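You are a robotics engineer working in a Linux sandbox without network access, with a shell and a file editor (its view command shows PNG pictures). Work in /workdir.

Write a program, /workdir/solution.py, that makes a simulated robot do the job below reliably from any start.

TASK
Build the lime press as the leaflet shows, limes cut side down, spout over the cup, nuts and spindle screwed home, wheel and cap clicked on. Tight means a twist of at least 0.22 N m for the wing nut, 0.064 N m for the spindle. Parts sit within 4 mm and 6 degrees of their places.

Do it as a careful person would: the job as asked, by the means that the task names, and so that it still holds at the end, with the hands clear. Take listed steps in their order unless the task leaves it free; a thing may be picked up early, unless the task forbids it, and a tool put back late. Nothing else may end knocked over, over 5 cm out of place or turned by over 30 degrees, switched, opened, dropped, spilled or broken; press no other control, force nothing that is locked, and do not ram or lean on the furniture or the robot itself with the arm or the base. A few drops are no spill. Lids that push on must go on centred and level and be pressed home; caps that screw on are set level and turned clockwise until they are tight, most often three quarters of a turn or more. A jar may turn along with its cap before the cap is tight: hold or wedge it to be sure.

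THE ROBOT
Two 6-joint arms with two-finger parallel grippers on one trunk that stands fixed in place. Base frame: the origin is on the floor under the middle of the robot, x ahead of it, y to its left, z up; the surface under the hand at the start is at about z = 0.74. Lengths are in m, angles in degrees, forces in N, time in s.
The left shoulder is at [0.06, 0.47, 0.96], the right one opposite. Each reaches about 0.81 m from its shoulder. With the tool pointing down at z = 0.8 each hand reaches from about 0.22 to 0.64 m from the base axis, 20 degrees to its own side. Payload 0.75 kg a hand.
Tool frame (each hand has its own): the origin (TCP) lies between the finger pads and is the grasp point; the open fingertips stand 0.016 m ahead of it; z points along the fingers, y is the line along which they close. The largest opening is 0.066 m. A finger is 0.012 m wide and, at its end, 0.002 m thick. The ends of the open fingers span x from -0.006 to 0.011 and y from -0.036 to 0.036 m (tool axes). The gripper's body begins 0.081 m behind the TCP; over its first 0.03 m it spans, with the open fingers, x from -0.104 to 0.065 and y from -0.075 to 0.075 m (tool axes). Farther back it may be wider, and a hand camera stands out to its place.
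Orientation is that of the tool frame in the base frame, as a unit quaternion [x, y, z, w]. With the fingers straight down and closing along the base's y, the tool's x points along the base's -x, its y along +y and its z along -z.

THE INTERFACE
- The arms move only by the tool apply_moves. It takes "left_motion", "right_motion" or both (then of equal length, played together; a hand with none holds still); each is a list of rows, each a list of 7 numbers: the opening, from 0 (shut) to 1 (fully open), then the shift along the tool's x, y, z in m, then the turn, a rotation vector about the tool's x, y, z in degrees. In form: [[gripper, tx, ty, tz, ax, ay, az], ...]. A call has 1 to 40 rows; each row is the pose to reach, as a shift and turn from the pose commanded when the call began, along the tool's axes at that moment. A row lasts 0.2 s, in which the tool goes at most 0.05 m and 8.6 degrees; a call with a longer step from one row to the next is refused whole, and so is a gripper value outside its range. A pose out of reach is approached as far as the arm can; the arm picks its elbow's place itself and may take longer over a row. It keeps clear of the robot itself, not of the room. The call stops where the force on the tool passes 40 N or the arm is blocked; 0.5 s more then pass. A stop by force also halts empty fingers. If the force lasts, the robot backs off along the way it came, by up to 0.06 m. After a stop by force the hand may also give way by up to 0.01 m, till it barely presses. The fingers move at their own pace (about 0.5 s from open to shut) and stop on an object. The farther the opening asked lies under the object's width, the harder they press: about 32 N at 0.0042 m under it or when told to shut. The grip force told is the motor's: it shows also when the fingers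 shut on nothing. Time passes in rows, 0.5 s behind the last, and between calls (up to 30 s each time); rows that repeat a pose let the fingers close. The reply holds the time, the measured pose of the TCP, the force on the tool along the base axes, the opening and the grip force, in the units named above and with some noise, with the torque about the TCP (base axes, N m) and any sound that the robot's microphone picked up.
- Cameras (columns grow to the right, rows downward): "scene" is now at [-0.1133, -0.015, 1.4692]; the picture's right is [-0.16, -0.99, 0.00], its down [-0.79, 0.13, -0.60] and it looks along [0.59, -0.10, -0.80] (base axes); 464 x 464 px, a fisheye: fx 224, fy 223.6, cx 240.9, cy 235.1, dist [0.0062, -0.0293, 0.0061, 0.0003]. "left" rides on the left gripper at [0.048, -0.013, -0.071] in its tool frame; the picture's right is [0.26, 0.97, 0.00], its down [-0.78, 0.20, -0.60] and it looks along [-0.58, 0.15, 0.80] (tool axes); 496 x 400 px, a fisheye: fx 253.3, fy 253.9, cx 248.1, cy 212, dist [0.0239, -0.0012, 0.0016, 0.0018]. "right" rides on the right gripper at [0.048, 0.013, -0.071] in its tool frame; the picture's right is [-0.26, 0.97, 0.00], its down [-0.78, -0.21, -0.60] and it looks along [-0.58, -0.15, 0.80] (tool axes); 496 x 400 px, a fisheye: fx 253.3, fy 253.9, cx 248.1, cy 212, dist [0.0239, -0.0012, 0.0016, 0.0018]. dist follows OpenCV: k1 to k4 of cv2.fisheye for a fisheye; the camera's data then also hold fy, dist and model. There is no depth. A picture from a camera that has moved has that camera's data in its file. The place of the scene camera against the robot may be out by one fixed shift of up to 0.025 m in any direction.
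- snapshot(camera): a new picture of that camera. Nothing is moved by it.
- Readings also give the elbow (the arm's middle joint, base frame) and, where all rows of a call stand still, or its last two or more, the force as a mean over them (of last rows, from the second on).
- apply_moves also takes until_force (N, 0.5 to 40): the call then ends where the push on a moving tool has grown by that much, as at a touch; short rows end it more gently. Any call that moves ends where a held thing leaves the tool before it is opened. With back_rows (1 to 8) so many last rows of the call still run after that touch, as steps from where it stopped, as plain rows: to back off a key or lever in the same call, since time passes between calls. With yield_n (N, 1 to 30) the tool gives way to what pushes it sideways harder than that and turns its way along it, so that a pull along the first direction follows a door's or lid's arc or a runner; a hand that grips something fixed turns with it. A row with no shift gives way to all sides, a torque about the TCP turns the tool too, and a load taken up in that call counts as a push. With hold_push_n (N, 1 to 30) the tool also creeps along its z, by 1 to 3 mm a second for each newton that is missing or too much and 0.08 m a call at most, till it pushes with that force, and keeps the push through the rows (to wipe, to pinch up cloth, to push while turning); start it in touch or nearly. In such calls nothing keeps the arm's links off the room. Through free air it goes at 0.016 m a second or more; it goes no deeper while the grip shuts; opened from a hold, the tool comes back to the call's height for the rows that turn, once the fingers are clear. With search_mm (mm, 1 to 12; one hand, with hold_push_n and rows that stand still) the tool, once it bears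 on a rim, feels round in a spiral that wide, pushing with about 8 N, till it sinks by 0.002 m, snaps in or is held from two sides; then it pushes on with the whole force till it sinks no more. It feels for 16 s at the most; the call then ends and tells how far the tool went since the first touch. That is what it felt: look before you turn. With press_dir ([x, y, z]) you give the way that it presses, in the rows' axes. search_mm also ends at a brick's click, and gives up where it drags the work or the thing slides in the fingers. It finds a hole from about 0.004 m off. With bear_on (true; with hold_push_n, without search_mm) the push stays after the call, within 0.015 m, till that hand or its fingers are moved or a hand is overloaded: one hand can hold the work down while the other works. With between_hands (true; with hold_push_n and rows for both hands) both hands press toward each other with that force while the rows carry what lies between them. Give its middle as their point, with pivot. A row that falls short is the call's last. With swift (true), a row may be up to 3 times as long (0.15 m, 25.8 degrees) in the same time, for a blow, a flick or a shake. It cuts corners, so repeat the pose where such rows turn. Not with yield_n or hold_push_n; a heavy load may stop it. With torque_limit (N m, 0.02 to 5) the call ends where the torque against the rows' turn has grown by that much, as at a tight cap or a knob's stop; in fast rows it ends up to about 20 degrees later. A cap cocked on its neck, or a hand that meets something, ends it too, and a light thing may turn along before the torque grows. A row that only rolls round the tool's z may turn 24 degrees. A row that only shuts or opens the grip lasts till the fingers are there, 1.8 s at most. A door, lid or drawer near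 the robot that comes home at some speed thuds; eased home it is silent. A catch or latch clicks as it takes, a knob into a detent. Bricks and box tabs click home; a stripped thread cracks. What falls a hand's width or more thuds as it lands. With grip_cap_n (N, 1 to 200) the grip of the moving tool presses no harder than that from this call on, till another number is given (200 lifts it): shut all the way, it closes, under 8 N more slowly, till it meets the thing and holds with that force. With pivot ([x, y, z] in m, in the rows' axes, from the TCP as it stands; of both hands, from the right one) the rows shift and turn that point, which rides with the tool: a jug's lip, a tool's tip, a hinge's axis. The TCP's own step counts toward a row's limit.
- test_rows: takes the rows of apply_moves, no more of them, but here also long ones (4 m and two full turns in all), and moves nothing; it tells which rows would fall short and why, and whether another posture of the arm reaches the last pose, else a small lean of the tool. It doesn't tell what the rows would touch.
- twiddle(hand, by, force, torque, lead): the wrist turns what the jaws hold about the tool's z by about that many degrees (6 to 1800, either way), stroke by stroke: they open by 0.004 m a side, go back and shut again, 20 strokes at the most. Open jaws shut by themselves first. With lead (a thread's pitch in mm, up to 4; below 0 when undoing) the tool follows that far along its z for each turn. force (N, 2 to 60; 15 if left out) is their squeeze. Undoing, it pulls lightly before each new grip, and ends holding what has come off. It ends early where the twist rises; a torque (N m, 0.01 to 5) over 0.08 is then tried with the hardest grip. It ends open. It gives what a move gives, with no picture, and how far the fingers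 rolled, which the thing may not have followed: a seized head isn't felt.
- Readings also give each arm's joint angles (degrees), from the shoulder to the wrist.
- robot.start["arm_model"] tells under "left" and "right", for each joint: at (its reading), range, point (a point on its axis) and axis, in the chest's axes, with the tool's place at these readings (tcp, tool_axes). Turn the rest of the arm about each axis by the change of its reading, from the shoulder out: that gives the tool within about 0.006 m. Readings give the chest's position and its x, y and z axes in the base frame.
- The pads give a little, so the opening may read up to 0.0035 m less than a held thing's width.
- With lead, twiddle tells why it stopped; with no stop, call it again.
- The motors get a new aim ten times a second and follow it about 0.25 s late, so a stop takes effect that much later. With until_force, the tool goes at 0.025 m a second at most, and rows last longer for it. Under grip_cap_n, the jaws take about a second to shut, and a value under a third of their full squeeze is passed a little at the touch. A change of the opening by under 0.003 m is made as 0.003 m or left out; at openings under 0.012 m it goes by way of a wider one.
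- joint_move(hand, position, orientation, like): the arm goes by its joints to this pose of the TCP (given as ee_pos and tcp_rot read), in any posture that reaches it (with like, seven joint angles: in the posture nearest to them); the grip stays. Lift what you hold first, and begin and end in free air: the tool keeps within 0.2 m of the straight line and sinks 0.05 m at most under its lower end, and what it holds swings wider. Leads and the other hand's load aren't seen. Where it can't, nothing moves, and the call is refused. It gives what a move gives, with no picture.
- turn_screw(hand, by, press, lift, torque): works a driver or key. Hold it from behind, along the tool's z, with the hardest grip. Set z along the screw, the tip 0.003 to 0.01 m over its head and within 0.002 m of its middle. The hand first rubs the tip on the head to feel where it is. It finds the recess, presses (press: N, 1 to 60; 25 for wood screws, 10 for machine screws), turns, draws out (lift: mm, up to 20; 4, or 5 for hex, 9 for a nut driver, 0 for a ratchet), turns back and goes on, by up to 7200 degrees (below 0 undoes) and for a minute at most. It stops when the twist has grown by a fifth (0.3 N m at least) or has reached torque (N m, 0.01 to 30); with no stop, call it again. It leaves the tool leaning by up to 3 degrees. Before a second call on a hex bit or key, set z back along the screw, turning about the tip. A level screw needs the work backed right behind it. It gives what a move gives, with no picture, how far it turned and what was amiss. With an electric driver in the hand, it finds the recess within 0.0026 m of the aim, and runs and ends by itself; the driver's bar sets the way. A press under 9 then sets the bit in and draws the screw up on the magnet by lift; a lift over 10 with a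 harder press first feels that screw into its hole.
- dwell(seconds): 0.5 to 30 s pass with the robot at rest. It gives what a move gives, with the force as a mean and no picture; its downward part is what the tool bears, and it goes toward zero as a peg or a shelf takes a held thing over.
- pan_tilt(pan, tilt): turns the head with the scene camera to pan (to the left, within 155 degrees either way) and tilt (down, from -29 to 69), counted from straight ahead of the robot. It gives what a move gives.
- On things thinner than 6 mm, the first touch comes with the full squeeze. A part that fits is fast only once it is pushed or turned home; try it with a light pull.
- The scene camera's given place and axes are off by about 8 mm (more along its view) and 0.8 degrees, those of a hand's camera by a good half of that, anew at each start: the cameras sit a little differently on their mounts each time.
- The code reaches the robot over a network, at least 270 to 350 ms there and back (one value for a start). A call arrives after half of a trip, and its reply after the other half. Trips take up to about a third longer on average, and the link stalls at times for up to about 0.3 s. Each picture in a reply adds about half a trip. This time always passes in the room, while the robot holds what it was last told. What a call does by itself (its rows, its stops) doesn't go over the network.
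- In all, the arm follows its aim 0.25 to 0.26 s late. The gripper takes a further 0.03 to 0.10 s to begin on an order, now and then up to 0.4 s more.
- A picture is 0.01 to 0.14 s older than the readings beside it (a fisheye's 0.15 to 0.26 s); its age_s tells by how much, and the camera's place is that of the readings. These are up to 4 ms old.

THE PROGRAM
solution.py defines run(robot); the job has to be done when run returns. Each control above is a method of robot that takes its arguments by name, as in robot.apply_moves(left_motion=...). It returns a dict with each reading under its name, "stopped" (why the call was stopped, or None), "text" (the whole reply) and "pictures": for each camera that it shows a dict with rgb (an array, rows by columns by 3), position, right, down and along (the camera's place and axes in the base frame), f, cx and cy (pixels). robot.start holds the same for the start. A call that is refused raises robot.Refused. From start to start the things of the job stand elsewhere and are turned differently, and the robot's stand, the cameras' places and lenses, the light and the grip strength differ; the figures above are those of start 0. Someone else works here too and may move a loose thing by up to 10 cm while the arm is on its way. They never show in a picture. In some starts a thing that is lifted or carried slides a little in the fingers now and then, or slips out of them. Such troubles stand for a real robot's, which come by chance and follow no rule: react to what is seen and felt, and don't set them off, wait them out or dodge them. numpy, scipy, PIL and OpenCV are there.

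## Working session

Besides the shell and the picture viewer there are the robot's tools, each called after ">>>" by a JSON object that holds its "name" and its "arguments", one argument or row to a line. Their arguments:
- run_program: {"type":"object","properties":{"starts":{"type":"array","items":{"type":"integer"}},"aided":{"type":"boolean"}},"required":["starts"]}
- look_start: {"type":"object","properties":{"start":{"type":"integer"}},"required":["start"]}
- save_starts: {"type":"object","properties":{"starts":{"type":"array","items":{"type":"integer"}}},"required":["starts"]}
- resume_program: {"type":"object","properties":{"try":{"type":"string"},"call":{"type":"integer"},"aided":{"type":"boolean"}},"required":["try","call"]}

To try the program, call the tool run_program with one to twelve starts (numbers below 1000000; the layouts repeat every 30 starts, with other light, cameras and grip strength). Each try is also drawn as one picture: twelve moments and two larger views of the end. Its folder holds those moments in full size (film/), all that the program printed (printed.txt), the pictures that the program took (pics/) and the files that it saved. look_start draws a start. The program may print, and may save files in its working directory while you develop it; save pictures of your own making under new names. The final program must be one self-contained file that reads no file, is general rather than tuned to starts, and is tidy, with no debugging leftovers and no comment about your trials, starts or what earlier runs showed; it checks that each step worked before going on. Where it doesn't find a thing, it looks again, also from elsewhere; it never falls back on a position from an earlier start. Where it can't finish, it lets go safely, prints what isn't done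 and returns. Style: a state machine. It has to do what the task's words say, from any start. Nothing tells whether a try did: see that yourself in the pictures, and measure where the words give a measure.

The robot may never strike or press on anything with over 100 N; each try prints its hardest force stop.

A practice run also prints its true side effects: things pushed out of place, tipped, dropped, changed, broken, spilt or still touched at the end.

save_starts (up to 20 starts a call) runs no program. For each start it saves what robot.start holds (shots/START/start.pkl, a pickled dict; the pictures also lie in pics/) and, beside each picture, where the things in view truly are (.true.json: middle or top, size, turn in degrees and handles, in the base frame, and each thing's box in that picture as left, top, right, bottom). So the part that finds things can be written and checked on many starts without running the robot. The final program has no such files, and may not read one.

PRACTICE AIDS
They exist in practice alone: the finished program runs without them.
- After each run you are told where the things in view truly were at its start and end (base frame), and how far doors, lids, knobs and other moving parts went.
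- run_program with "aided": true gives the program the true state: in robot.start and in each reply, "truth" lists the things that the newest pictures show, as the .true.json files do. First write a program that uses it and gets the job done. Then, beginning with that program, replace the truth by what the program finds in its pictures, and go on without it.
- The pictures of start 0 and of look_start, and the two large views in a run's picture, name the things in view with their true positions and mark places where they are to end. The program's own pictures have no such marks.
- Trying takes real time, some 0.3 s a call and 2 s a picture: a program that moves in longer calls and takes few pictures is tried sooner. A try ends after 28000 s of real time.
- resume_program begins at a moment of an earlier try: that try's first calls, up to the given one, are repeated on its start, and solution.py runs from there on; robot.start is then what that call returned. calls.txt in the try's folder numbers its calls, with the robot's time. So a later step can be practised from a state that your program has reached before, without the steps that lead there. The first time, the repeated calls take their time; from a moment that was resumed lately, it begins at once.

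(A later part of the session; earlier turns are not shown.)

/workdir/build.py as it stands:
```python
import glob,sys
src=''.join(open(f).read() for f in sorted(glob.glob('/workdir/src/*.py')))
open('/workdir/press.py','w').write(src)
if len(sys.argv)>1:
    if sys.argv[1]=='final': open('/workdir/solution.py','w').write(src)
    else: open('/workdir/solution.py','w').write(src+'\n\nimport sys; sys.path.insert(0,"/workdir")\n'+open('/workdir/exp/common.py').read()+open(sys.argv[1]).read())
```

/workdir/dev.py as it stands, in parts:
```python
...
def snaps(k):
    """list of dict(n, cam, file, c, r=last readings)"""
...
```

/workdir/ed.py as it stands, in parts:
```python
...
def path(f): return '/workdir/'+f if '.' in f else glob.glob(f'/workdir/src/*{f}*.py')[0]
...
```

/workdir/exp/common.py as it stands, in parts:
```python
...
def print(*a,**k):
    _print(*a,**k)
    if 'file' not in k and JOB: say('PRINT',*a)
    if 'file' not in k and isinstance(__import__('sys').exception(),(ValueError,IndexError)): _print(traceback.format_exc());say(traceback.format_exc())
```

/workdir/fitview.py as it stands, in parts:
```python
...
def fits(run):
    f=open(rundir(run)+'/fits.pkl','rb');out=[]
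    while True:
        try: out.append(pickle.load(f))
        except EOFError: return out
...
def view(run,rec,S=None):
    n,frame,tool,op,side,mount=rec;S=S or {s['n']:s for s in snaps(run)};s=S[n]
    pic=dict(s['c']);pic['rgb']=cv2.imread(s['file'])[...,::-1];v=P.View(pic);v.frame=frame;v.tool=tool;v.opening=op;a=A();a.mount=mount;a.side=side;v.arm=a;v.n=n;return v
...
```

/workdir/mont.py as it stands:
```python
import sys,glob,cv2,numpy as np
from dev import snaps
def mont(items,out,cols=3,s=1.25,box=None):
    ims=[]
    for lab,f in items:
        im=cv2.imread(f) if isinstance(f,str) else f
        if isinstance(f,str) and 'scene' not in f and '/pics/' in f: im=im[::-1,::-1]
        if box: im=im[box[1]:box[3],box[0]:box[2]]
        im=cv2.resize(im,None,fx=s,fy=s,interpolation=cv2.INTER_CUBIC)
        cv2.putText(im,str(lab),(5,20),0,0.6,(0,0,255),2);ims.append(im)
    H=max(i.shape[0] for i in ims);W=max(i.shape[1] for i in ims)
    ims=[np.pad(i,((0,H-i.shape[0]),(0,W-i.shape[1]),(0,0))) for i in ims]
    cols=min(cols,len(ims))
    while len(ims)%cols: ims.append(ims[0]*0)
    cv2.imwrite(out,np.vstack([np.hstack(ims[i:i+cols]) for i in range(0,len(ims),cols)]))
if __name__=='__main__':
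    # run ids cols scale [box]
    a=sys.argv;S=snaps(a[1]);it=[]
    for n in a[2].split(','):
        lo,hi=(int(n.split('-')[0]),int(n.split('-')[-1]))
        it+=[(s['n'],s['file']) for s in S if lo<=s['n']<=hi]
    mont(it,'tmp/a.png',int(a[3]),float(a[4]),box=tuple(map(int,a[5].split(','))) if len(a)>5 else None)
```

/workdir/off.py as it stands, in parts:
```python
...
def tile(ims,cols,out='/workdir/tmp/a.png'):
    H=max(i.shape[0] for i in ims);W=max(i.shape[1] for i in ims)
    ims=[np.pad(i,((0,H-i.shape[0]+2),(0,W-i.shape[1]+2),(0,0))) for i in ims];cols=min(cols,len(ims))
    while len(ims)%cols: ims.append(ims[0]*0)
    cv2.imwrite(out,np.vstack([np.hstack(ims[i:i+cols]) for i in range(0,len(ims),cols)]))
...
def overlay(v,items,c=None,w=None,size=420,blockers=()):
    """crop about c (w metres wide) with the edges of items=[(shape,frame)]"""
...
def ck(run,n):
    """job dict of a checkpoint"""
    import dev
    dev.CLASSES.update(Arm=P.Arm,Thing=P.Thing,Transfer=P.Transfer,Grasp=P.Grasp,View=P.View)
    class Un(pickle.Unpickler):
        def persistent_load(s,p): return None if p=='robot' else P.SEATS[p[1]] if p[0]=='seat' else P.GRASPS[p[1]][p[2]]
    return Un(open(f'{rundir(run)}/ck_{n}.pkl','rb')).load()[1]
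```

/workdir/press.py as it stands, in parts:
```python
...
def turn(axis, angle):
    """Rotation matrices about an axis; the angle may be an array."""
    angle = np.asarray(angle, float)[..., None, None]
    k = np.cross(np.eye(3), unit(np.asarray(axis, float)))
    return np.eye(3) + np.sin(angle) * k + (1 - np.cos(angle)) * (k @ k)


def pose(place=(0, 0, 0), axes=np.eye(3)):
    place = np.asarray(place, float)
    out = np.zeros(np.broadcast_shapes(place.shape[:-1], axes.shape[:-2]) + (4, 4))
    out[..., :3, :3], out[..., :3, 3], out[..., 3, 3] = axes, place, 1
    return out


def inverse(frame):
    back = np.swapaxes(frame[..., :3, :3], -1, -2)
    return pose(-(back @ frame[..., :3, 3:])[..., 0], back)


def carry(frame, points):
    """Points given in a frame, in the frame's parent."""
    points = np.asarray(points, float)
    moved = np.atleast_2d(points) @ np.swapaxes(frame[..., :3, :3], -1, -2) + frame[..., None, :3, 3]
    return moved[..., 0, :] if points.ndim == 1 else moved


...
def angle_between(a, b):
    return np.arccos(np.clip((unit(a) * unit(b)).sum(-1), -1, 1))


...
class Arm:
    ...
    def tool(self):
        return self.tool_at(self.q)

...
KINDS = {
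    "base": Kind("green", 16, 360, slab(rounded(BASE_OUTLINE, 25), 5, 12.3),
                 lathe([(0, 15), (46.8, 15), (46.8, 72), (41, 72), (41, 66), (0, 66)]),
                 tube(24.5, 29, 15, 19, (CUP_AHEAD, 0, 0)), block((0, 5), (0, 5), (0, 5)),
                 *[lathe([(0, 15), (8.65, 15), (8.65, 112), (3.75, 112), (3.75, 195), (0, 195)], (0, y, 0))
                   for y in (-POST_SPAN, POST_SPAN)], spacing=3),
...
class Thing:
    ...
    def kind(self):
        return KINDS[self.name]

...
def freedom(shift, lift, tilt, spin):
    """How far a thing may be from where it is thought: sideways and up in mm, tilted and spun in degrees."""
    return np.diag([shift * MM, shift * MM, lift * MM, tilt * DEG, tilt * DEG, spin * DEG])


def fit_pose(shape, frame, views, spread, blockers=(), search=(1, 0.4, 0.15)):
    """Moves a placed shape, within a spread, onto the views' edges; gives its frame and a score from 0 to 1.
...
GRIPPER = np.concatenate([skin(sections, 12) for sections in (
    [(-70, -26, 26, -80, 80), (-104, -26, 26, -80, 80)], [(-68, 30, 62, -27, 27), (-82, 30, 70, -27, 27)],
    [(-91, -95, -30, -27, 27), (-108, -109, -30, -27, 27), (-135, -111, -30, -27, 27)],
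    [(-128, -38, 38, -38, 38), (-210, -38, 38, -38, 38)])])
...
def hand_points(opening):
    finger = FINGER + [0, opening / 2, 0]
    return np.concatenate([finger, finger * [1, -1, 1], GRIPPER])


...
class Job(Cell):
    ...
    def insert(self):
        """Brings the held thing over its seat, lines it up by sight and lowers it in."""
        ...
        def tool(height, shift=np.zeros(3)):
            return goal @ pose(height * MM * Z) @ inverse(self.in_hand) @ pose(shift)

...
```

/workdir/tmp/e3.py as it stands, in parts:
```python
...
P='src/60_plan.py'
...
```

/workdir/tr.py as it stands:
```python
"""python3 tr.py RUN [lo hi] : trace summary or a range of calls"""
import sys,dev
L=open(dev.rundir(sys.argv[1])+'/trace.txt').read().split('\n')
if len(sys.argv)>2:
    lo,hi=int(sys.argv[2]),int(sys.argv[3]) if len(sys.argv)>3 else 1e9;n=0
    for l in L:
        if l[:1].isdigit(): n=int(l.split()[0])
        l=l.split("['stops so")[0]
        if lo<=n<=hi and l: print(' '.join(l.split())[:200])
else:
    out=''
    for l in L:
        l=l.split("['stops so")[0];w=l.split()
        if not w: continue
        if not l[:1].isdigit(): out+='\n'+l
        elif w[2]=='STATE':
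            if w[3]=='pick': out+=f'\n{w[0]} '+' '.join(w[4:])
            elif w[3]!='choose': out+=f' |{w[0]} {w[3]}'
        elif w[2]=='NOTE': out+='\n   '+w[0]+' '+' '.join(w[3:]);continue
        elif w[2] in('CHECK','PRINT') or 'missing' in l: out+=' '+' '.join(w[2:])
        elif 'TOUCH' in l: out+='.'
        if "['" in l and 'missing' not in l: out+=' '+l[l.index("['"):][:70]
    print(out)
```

View /workdir/tmp/a.png

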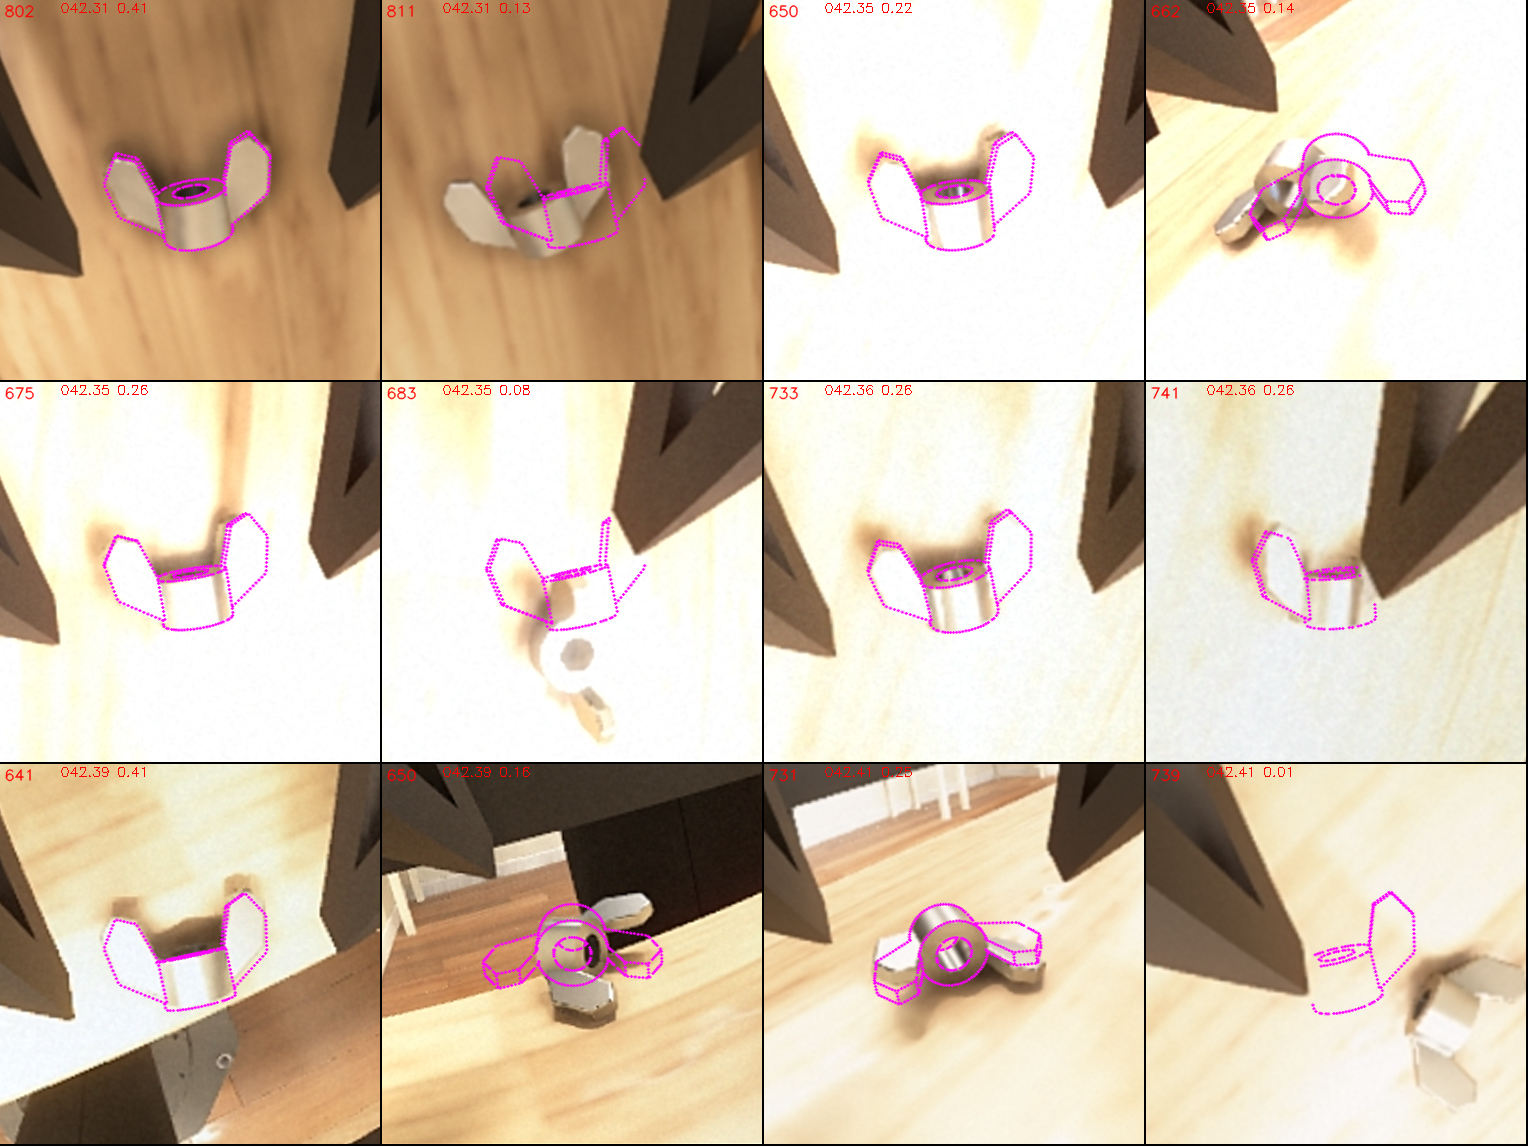

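```bash
cd /workdir; python3 build.py; cat > /tmp/t4.py <<'E'
import sys; sys.path.insert(0,'/workdir')
import numpy as np, press as P, fitview as fv, off, re, glob, os
rows=[]
for d in sorted(glob.glob('/workdir/runs/042*')):
    run=os.path.basename(d);L=open(d+'/trace.txt').read().split('\n');F=fv.fits(run)
    for i,l in enumerate(L):
        w=l.split()
        if len(w)>3 and w[2]=='STATE' and w[3] in('pick','put_down'):
            n=int(w[0]);j=i+1
            while j<len(L) and 'STATE' not in L[j]: j+=1
            seg=L[i:j];T=[s for s in seg if 'TOUCH' in s]
            if not T: continue
            m=int(T[0].split()[0])
            try: t=off.ck(run,n)['transfer']
            except Exception as e: continue
            if t is None: continue
            if w[3]=='pick':
                f=[f for f in F if f['name']==t.thing.name and n<f['views'][-1][0]<m][-1]
                fr=f['frame'];tool=fr@t.start_turn@t.grasp.tool
            else:
                f=[f for f in F if f['name']==t.thing.name and n<f['views'][-1][0]<m][-1]
                fr=t.goal;tool=fr@P.inverse(P.inverse(f['views'][-1][2])@f['frame'])
            lean=P.angle_between(tool[:3,2],-P.Z)/P.DEG
            if lean<33: continue
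            low=P.carry(fr,t.thing.kind.points)[:,2].min()
            hp=P.carry(tool,P.GRIPPER);k=hp[:,2].argmin()
            fp=P.carry(tool,P.hand_points(0.05)[:2*len(P.FINGER)])[:,2].min()
            nums=[float(x) for x in re.findall(r'-?\d+\.\d*',T[0].split('err')[1])]
            up=(tool[:3,:3]@np.array(nums[:3]))[2]
            rows.append((round((hp[k,2]-low)*1e3,1),f"{run[-2:]} {m} {w[3][:3]} {t.thing.name[:4]} lean{lean:.0f} at{np.round(P.GRIPPER[k]*1e3).astype(int)} finger{(fp-low)*1e3:.1f} low{low*1e3:.0f} up{up:.1f} Fz{nums[8]:.0f}",'FAIL' if any('PRINT' in s for s in seg) else ''))
for r in sorted(rows):
    if r[0]<22 or r[2]: print(*r)
E
python3 /tmp/t4.py
```

```text
-6.3 31 806 pic nut lean51 at[-95  27 -91] finger-2.4 low740 up6.8 Fz17 FAIL
-3.9 39 781 pic nut lean51 at[-104  -27 -102] finger0.4 low740 up6.0 Fz14 FAIL
-0.7 34 770 pic nut lean50 at[-95 -27 -91] finger2.3 low740 up4.1 Fz11 
-0.7 37 759 pic nut lean50 at[-95 -27 -91] finger2.3 low739 up4.2 Fz19 
-0.6 35 657 pic nut lean50 at[-95  27 -91] finger2.4 low740 up5.3 Fz11 FAIL
-0.6 36 736 pic nut lean50 at[-95  27 -91] finger2.4 low740 up3.9 Fz10 FAIL
0.4 32 783 put nut lean62 at[ 70  27 -82] finger8.8 low740 up1.1 Fz6 
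1.5 39 645 pic nut lean49 at[-95 -27 -91] finger1.5 low741 up5.3 Fz16 FAIL
5.8 31 698 put nut lean50 at[-95 -27 -91] finger9.9 low740 up2.0 Fz5 
5.9 32 891 pic nut lean52 at[ 62 -27 -68] finger-6.4 low739 up6.5 Fz14 
6.2 39 809 put nut lean60 at[ 62  27 -68] finger9.3 low740 up1.3 Fz6 
7.1 41 807 pic nut lean52 at[ 62 -27 -68] finger-6.2 low740 up7.0 Fz15 
8.3 36 901 pic nut lean51 at[ 62 -27 -68] finger-6.1 low738 up6.9 Fz14 
14.8 31 825 pic nut lean50 at[ 62  27 -68] finger1.3 low739 up-0.1 Fz4 
14.8 39 667 pic nut lean53 at[ 62  27 -68] finger6.8 low740 up0.5 Fz3 
14.8 41 921 pic nut lean50 at[ 62  27 -68] finger1.3 low740 up0.0 Fz3 
15.3 32 1034 pic spin lean51 at[ 62  27 -68] finger3.6 low740 up0.3 Fz5 
15.3 37 657 pic nut lean43 at[-95 -27 -91] finger0.1 low748 up0.2 Fz5 
16.2 31 980 pic spin lean51 at[ 62 -27 -68] finger3.8 low740 up1.1 Fz5 
19.6 35 678 pic nut lean42 at[-95 -27 -91] finger2.0 low740 up-0.1 Fz4 FAIL
21.9 37 898 pic spin lean42 at[-95 -27 -91] finger4.1 low741 up-0.1 Fz4 
24.1 36 746 pic nut lean40 at[-95 -27 -91] finger2.5 low740 up0.7 Fz3 FAIL
24.3 36 759 pic nut lean43 at[ 62  27 -68] finger-1.3 low739 up0.7 Fz6 FAIL
31.9 41 734 pic nut lean40 at[ 62  27 -68] finger1.6 low740 up0.1 Fz3 FAIL
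32.0 39 684 pic nut lean40 at[ 62  27 -68] finger1.6 low740 up-0.5 Fz2 FAIL
```

```bash
cd /workdir; grep -n "^WING" -A2 src/16_parts.py; cat > /tmp/t5.py <<'E'
import sys; sys.path.insert(0,'/workdir')
import numpy as np, press as P, fitview as fv, off, re, glob, os
np.set_printoptions(precision=1,suppress=True)
rows=[]
for d in sorted(glob.glob('/workdir/runs/042*')+glob.glob('/workdir/runs/03[2-8]*')):
    run=os.path.basename(d);L=open(d+'/trace.txt').read().split('\n');F=fv.fits(run)
    for i,l in enumerate(L):
        w=l.split()
        if len(w)>7 and w[2]=='STATE' and w[3]=='pick' and w[5]=='nut' and w[7]=='w39':
            n=int(w[0]);j=i+1
            while j<len(L) and 'STATE' not in L[j]: j+=1
            seg=L[i:j];T=[s for s in seg if 'TOUCH' in s]
            if not T: continue
            m=int(T[0].split()[0])
            f=[f for f in F if f['name']=='nut' and n<f['views'][-1][0]<m][-1];fr=f['frame'];vt=f['views'][-1][2]
            lean=P.angle_between(vt[:3,2],-P.Z)/P.DEG
            side='cam_up' if vt[2,0]>0 else 'cam_dn'
            ax=vt[:3,:3].T@fr[:3,2]
            nums=[float(x) for x in re.findall(r'-?\d+\.\d*',T[0].split('err')[1])]
            op=[s for s in seg if ' open ' in s][0].split('->')[1].split()[0]
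            H=[s for s in L[j:j+6] if 'HELD' in s]
            roll=np.degrees(np.arcsin(np.abs(fr[2,:2]).min())) 
            rows.append((side,round(lean),f"{run[:3]}.{run[-2:]} {m} {w[4][0]} {w[8]} ax{ax[[0,2]]} roll{roll:.0f} z{P.carry(fr,np.array([0,0,.016]))[2]*1e3:.1f} s{f['score']:.2f} err{np.array(nums[:3])} op{op}",' '.join(H[0].split()[6:-1]) if H else 'FAIL'))
for r in sorted(rows):
    if r[1]>15: print(*r)
E
python3 /tmp/t5.py
```

```text
6:WING = [(8.0, 1.5), (17.9, 8.2), (19.6, 16.9), (15.7, 23.0), (11.1, 21.0), (8.0, 12.0)]
7-FLAT = np.array([[0, 0, 1.0], [1, 0, 0], [0, 1, 0]])
8-
cam_dn 40 033.46 762 r lean50 ax[ 0.8 -0.6] roll3 z747.0 s0.28 err[-0.1 -0.2 -1. ] op38.1 0.29 [-1.2 0.2 -0.1] [ 0.5 1.8 -0.5]
cam_dn 40 035.58 630 r lean130 ax[-0.8  0.6] roll1 z753.5 s0.39 err[-5.3 -1.3 -3.2] op38.0 0.47 [-0.9 1.6 -0.2] [5.1 1.8 6.6]
cam_dn 40 035.58 647 r lean50 ax[ 0.8 -0.7] roll17 z745.6 s0.41 err[-3.9 -1.1 -5.5] op38.6 0.36 [-2. -0.1 -0.5] [ 0.6 -1. -0.4]
cam_dn 40 037.89 783 r lean50 ax[ 0.8 -0.6] roll0 z749.4 s0.23 err[-0.5  0.8 -0.1] op37.2 0.17 [-1. 0.1 -0.2] [0.3 0.3 0.3]
cam_dn 40 038.38 115 l lean50 ax[ 0.8 -0.6] roll0 z748.4 s0.38 err[ 0.2  0.7 -1.3] op38.5 0.44 [-0.5 -0.3 -0. ] [-0.4 -0.1 0.8]
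cam_dn 40 038.38 917 l lean50 ax[ 0.8 -0.6] roll0 z747.9 s0.26 err[ 0.2 -1.  -1. ] op37.6 0.46 [ 0.2 0.1 -1.7] [-9.4 1.5 9.2]
cam_dn 40 042.36 759 r lean50 ax[ 0.8 -0.6] roll5 z747.4 s0.24 err[-0.2  0.1 -0.8] op0.0 FAIL
cam_dn 40 042.39 684 r lean50 ax[ 0.8 -0.6] roll0 z748.3 s0.32 err[ 0.4 -0.2  0.3] op2.7 FAIL
cam_dn 40 042.41 717 r lean130 ax[-0.8  0.6] roll0 z750.0 s0.41 err[-0.3 -0.9 -0.7] op38.5 0.43 [ 0.3 0.3 -0.2] [0.3 0.6 0.1]
cam_dn 40 042.41 734 r lean50 ax[ 0.8 -0.6] roll0 z748.5 s0.25 err[-0.5  0.7  0.3] op0.0 FAIL
cam_dn 41 034.50 889 l lean50 ax[ 0.8 -0.6] roll0 z748.1 s0.27 err[-1.6 -1.7 -1.4] op37.7 0.31 [-3.2 0.7 1.6] [-0.1 17.7 -2. ]
cam_dn 43 042.31 692 r lean50 ax[ 0.8 -0.6] roll18 z756.1 s0.35 err[-0.   0.1 -0. ] op38.6 0.30 [-0.6 0.2 -0.2] [ 0. -0.6 1.1]
cam_dn 50 034.50 776 r lean40 ax[ 0.6 -0.8] roll0 z748.7 s0.45 err[ 0.5  0.3 -0.6] op38.4 0.24 [-0.7 0.4 -0.1] [ 0.1 -0.1 0.7]
cam_dn 50 036.59 666 r lean40 ax[ 0.6 -0.8] roll0 z755.8 s0.42 err[-0.  -0.8  0.1] op38.5 0.34 [-0. 0.4 -0. ] [ 0.1 0.8 -0.4]
cam_dn 50 036.59 792 r lean40 ax[ 0.6 -0.8] roll0 z748.3 s0.29 err[-0.7  1.  -0.2] op37.4 FAIL
cam_dn 50 037.89 671 r lean40 ax[ 0.6 -0.8] roll0 z756.3 s0.42 err[-0.  -0.2 -0.1] op38.5 0.35 [-0.4 0.3 0.1] [ 0.2 0.6 -0.4]
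cam_dn 50 042.31 825 r lean40 ax[ 0.6 -0.8] roll0 z747.7 s0.26 err[0.  0.2 0.2] op37.3 0.27 [-0.3 0.5 -0.1] [-0.1 0.7 0. ]
cam_dn 50 042.32 891 r lean40 ax[ 0.6 -0.8] roll17 z747.5 s0.46 err[-4.4  2.4 -4.2] op38.5 0.31 [-1.5 0.5 -0.3] [-0.3 0.1 0.6]
cam_dn 50 042.36 901 r lean40 ax[ 0.6 -0.8] roll17 z746.5 s0.42 err[-5.4  0.5 -4.6] op38.5 0.30 [-1.6 0.4 -0.4] [-0.3 -1.1 0. ]
cam_dn 50 042.41 807 r lean40 ax[ 0.6 -0.8] roll17 z748.4 s0.41 err[-4.8  1.7 -4.8] op38.4 0.41 [-1.9 1.1 -1.4] [-1.6 -0.7 -2.3]
cam_dn 50 042.41 921 r lean40 ax[ 0.6 -0.8] roll0 z748.4 s0.40 err[-0.1  1.1  0.1] op38.5 0.39 [-0.6 0.3 -0.2] [-0.2 -0. 0.7]
cam_up 20 042.35 637 r lean110 ax[0.9 0.5] roll0 z748.5 s0.33 err[ 1.1 -0.1  0.9] op38.4 0.38 [ 0.4 -0.1 0.2] [0.1 8.7 0.7]
cam_up 20 042.36 720 r lean110 ax[0.9 0.3] roll0 z748.8 s0.29 err[-0.7 -0.3  0.1] op38.5 0.35 [-0.8 -0.1 0.1] [ 0. 0.2 -0.1]
cam_up 20 042.41 784 r lean110 ax[0.9 0.3] roll0 z748.3 s0.32 err[ 0.7 -0.9  2. ] op37.6 0.44 [-1.2 0.2 -0.3] [-0.2 -0.1 -0.1]
cam_up 30 042.32 777 r lean60 ax[-0.9 -0.5] roll0 z748.5 s0.45 err[-0.2  0.5 -0.5] op38.5 0.45 [ 0.5 0.4 -1. ] [-1.3 2.1 0.9]
cam_up 30 042.39 803 r lean60 ax[-0.9 -0.5] roll6 z747.8 s0.38 err[ 1.2  0.2 -1.5] op38.2 0.48 [ 0.5 -0.1 0.4] [-0.2 -0.4 0.5]
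cam_up 40 033.46 852 r lean50 ax[-0.8 -0.6] roll0 z748.3 s0.37 err[-0.8  0.4 -0. ] op38.4 0.40 [ 0.1 -0. 0.6] [ 0.4 -0.8 -0.9]
cam_up 40 042.34 680 r lean50 ax[-0.8 -0.6] roll0 z748.6 s0.33 err[ 0.5 -0.9 -0.4] op38.5 0.51 [-0.1 0. 0.6] [-0.1 -0.8 0.3]
cam_up 40 042.35 678 r lean50 ax[-0.8 -0.6] roll1 z747.9 s0.26 err[ 0.3 -0.3  0.4] op2.8 FAIL
cam_up 40 042.36 746 r lean50 ax[-0.7 -0.6] roll0 z748.1 s0.29 err[-0.2  0.3 -1.1] op9.2 FAIL
cam_up 40 042.37 657 r lean50 ax[-0.8 -0.6] roll4 z756.3 s0.32 err[-0.1 -0.8 -0.4] op38.1 0.45 [-0.6 0.5 1.1] [-3.3 -7.1 -2.2]
cam_up 40 042.39 645 r lean50 ax[-0.9 -0.5] roll0 z748.2 s0.41 err[ 2.2  4.5 -5.5] op0.0 FAIL
cam_up 50 032.55 738 r lean40 ax[-0.6 -0.8] roll0 z748.6 s0.42 err[ 3.4  1.7 -3.5] op38.5 0.47 [-0.4 -0.3 1.7] [ 1. -1.3 -3.4]
cam_up 50 035.58 747 r lean40 ax[-0.6 -0.8] roll0 z749.9 s0.45 err[ 2.6  2.7 -3.5] op38.5 0.56 [ 0.2 -0.5 1.1] [ 1. -0.8 -2.6]
cam_up 50 042.31 806 r lean40 ax[-0.6 -0.8] roll10 z748.6 s0.41 err[ 3.8 -4.5 -4.9] op8.3 FAIL
cam_up 50 042.34 770 r lean40 ax[-0.6 -0.8] roll0 z748.1 s0.49 err[ 2.9 -1.9 -3. ] op38.5 0.46 [0.1 0.2 2.1] [-1. -1.9 2.9]
cam_up 50 042.35 657 r lean40 ax[-0.6 -0.8] roll0 z748.6 s0.22 err[ 4.8  2.  -2.5] op8.8 FAIL
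cam_up 50 042.36 736 r lean40 ax[-0.6 -0.8] roll0 z748.3 s0.26 err[ 2.6  3.1 -3. ] op9.0 FAIL
cam_up 50 042.37 759 r lean40 ax[-0.6 -0.8] roll0 z747.3 s0.44 err[ 3.9 -1.2 -1.9] op38.4 0.45 [-0.6 0.1 1.3] [ 0.1 -3. 1.4]
cam_up 50 042.39 781 r lean40 ax[-0.7 -0.8] roll4 z747.8 s0.42 err[ 3.7 -2.6 -5.3] op8.0 FAIL
```

```bash
cd /workdir; cat > /tmp/t6.py <<'E'
import sys; sys.path.insert(0,'/workdir')
import numpy as np, press as P, fitview as fv, off
from dev import snaps
np.set_printoptions(precision=1,suppress=True)
ims=[]
for run,m in [('042.36',759),('042.39',684),('042.41',734),('042.35',678),('042.36',746),('036',792),('037',783),('038',917),('034',889),('042.31',825),('042.35',657),('042.36',736)]:
    f=[f for f in fv.fits(run) if f['name']=='nut' and f['views'][-1][0]<m][-1];S={s['n']:s for s in snaps(run)}
    V=[fv.view(run,r,S) for r in f['views']];k=P.KINDS['nut'];out=[]
    for roll in (-20,-10,0,10,20):
        fr,s=P.fit_pose(k,f['frame']@P.pose(axes=P.turn(P.Z,roll*P.DEG)),V,P.freedom(3,2.5,4,6))
        out.append((s,fr))
    print(run,m,round(f['score'],2),[f"{s:.2f}@{np.degrees(np.arcsin(fr[2,0])):.0f}" for s,fr in out])
    ims.append(off.overlay(V[0],[],P.carry(f['frame'],k.middle),0.06,size=250))
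    ims.append(off.overlay(V[1],[],P.carry(f['frame'],k.middle),0.06,size=250))
    ims.append(off.overlay(V[1],[(k,f['frame'])],P.carry(f['frame'],k.middle),0.06,size=250))
off.tile(ims[:18],6)
E
python3 /tmp/t6.py | tr -d "'"
```

```text
042.36 759 0.24 [0.22@75, 0.23@84, 0.25@85, 0.36@73, 0.27@63]
042.39 684 0.32 [0.27@71, 0.27@80, 0.33@89, 0.40@76, 0.46@71]
042.41 734 0.25 [0.42@-72, 0.40@-74, 0.25@-89, 0.23@-82, 0.21@-70]
042.35 678 0.26 [0.27@-70, 0.30@-80, 0.26@-88, 0.29@-79, 0.29@-71]
042.36 746 0.29 [0.26@70, 0.28@80, 0.30@89, 0.29@79, 0.34@71]
036 792 0.29 [0.44@72, 0.38@75, 0.29@90, 0.27@81, 0.26@70]
037 783 0.23 [0.35@71, 0.25@82, 0.24@89, 0.22@80, 0.21@70]
038 917 0.26 [0.35@71, 0.31@77, 0.26@90, 0.24@80, 0.23@70]
034 889 0.27 [0.38@-71, 0.34@-77, 0.27@-90, 0.24@-81, 0.21@-70]
042.31 825 0.26 [0.42@-72, 0.37@-74, 0.26@-89, 0.24@-81, 0.23@-70]
042.35 657 0.22 [0.19@71, 0.20@81, 0.23@90, 0.25@79, 0.29@70]
042.36 736 0.26 [0.21@70, 0.22@80, 0.26@89, 0.30@78, 0.31@72]
```

View /workdir/tmp/a.png

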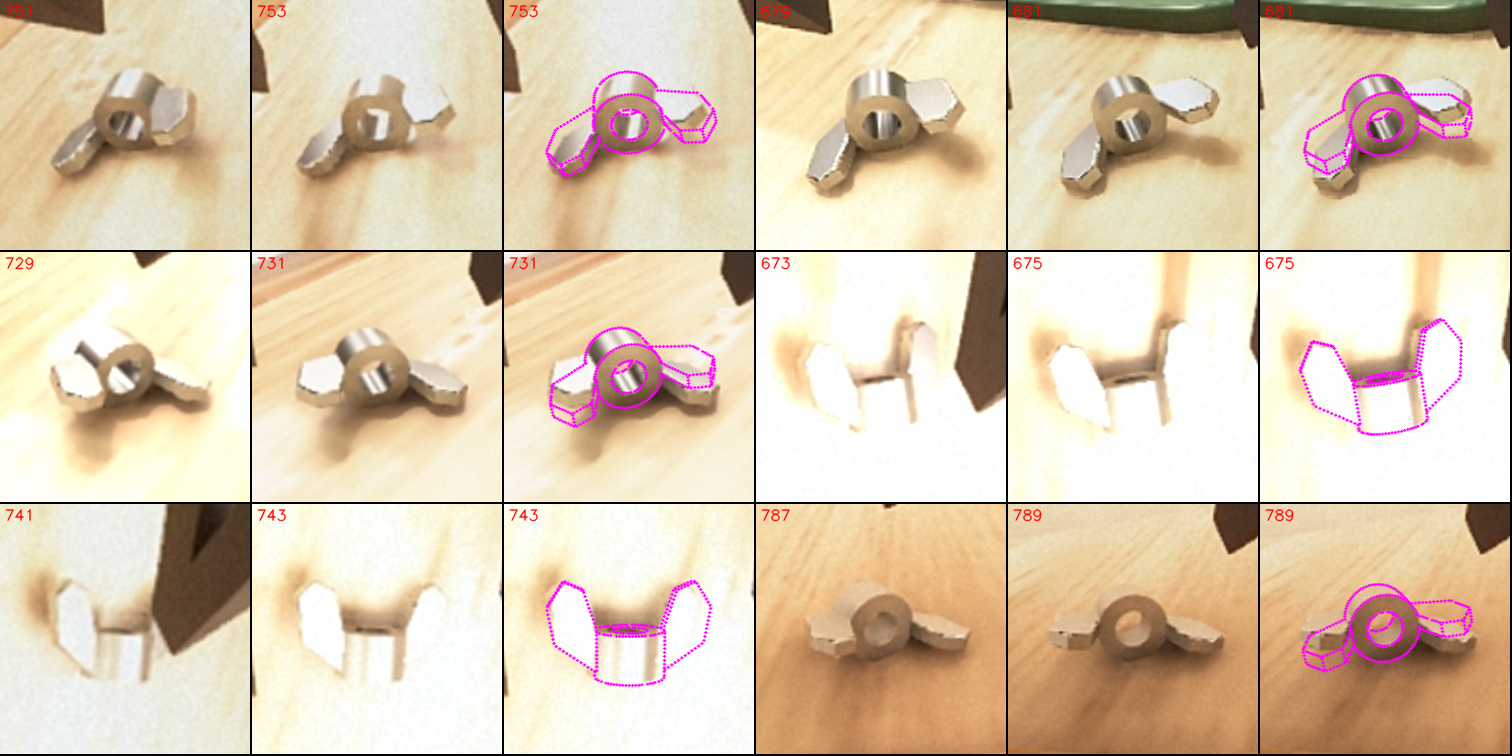

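```bash
cd /workdir; python3 tr.py 042.35 779 789 | grep -v "^[0-9]* [0-9s/]* [lr] " | cut -c1-160 | head -16; python3 tr.py 042.39 890 913 | cut -c1-150; python3 - <<'E'
import off,numpy as np,press as P
for run,n,name in (('042.35',788,'nut'),('042.40',671,'nut'),('042.40',671,'rack'),('042.39',890,'spindle')):
    for t in off.ck(run,n)['things']:
        if t.name==name: print(run,t.name,np.round(t.frame[:3,3]*1e3),np.round(t.frame[:3,2],2),np.round(t.frame[:3,0],2),round(t.score,2))
E
python3 mont.py 042.40 671-690 4 0.75
```

```text
779 1820s/1593 STATE choose
779 1820s/1596 STATE pick right nut stage w39 lean70
781 1826s/1598 fit nut [781] 0.13 [-3. -5.5 -1.1] [-0.1 1.1 0.7] 0.1s
783 1828s/1600 fit nut [781, 783] 0.09 [-2.6 1.5 -1. ] [0.1 0. 0.3] 0.1s
783 1828s/1600 PRINT pick: the nut isn't where it should be
783 1828s/1600 STATE recover right nut stage w39 lean70
784 1831s/1601 STATE choose
784 1831s/1601 STATE search
788 1840s/1606 STATE locate
788 1840s/1608 [('pan', np.float64(0.32)), ('spindle', np.float64(0.32)), ('nut', 0.0)] missing []
788 1840s/1608 STATE choose
788 1840s/1608 STATE regrip left nut seat None
789 1847s/1612 PRINT regrip: the left arm has no free way
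789 1847s/1612 STATE recover left nut seat w17 lean0
789 1847s/1612 STATE choose
789 1847s/1612 STATE regrip left nut seat None
890 2057s/1807 fit base [888, 890] 0.51 [-0.8 -1. -0.3] [-0. 0.1 0.1] 0.2s
890 2057s/1807 fit ring [888, 890] 0.59 [-0.1 0.2 -0.1] [-0. -0.1 0. ] 0.1s
890 2057s/1807 fit plate [888, 890] 0.50 [ 0.1 0. -0.3] [-0.1 -0.1 0. ] 0.1s
890 2057s/1807 CENTRE ring[ 0.4 -0.8 0.1] plate[-0.6 0.5 1. ]
890 2057s/1807 STATE choose
890 2057s/1810 STATE pick right spindle stage w28 lean90
891 2066s/1813 l 23 [ 300. 400. 1030.] err [ 0.9 0.6 -3.6] [ 0.1 -0.6 -0.2] F [ 6. -1.6 2.1] op65.5
892 2074s/1816 r 28 [ 709.4 -321.5 810.9] err [ 0.2 3. -0.7] [-0.2 0. -0.1] F [-1. -0.1 3. ] op66.0
893 2074s/1817 fit spindle [893] 0.39 [-0.4 -1.1 4.2] [-0. 2.4 -3.1] 0.1s
894 2076s/1818 r 4 [ 734. -308.5 795.9] err [-4. 5.4 2.6] [-0.6 -0.3 -0. ] F [-10.7 -2.1 2.2] op35.0
895 2076s/1819 fit spindle [893, 895] 0.39 [-0.3 -0.1 0.9] [0. 0.2 0.4] 0.1s
896 2078s/1819 r 2 [ 735.3 -306.9 788.4] err [-0.9 0.5 -0.3] [ 0.1 -0.2 -0.2] F [-15.8 -4.4 2.5] op35.0
897 2080s/1820 r 1 [ 735.3 -306.9 788.4] err [-1.2 0.7 0. ] [ 0.1 -0.2 -0.2] F [4.9 0.6 1.7] op35.0
898 2081s/1821 r 1 [ 735.3 -306.9 788.4] err [-1.5 2.1 1. ] [-0.2 0.2 0.2] F [-4.5 -1.9 1.5] op35.0
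899 2082s/1821 r 1 [ 735.3 -306.9 788.4] err [-1.7 3. 0.9] [-0.4 0.2 0.1] F [-14.6 -2.9 2. ] op35.0
900 2083s/1822 r 1 [ 735.3 -306.9 788.4] err [-2.9 1.4 0.2] [-0.1 -0.3 -0.4] F [-15.6 -3.5 2.5] op35.0
901 2086s/1823 r 7 [ 735.3 -306.9 763.2] err [ 2.8 -1.6 -4.5] [ 0. -0.1 0. ] F [-14.8 -3.6 4.1] op35.0
902 2087s/1823 r 2 [ 735.3 -306.9 763.2] err [ 1.6 -4.3 -5. ] [0.5 0. 0.3] F [-4.7 -1.5 2.7] op35.0
903 2088s/1824 r 2 [ 735.3 -306.9 763.2] err [ 0.4 -3.5 -4.8] [ 0.3 -0. -0.3] F [-12.8 -2. 3.5] op35.0
904 2091s/1825 r 5 TOUCH [ 735.3 -306.9 759.2] err [ 2.2 -9. -8.9] [1.1 0.3 0.2] F [-11.8 -3.3 5.7] op35.0
905 2092s/1825 r open 0.0 -> 24.5 sq33 moved [ 2. -2.3 -1. ]
906 2094s/1826 r 4 [ 740.5 -306.5 798.9] err [-3.7 7. 9.8] [-0.7 -0.3 0.1] F [-15.2 -3.6 2.7] op0.0 stopped in row 4 (right hand): the held thing left
906 2094s/1826 PRINT pick: the spindle has slipped out of the fingers
906 2094s/1826 STATE recover right spindle stage w28 lean90
907 2096s/1827 r open 7.0 -> 6.0 sq0 moved [ 0.6 -0.2 0.3]
908 2097s/1828 r 4 [ 738.9 -305.9 816.5] err [-1.7 6. 7.2] [-0.7 -0.2 -0. ] F [18.3 3.9 -3.9] op6.0
908 2097s/1828 STATE choose
908 2097s/1828 STATE search
910 2104s/1830 r 20 [ 678.7 -335.1 859.3] err [3.7 0.1 7.9] [-0. 0.6 0.1] F [15.2 3.7 -1.6] op66.0
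912 2108s/1832 r 9 [ 704.6 -391.8 836.1] err [ 2.6 -1.5 -1.8] [ 0.1 0.1 -0.1] F [ 1.7 -0.4 2.3] op66.0
913 2108s/1833 STATE locate
913 2108s/1837 [('spindle', np.float64(0.32))] missing []
913 2108s/1837 STATE choose
913 2108s/1839 PRINT choose: the spindle can't be brought to its place as it seems to lie
913 2108s/1839 STATE recover
042.35 nut [481. 274. 921.] [-0.  0.  1.] [-0.15  0.99 -0.  ] 0.39
042.35 nut [389. 113. 736.] [-0.14 -0.2   0.97] [-0.97  0.23 -0.09] 0.0
042.40 nut [277.  13. 749.] [0.15 0.99 0.  ] [ 0.  0. -1.] 0.37
042.40 rack [ 541. -135.  740.] [0. 0. 1.] [ 1.    0.02 -0.  ] 0.38
042.39 spindle [ 714. -263.  753.] [ 0.43 -0.9   0.09] [ 0.04 -0.08 -1.  ] 0.33
```

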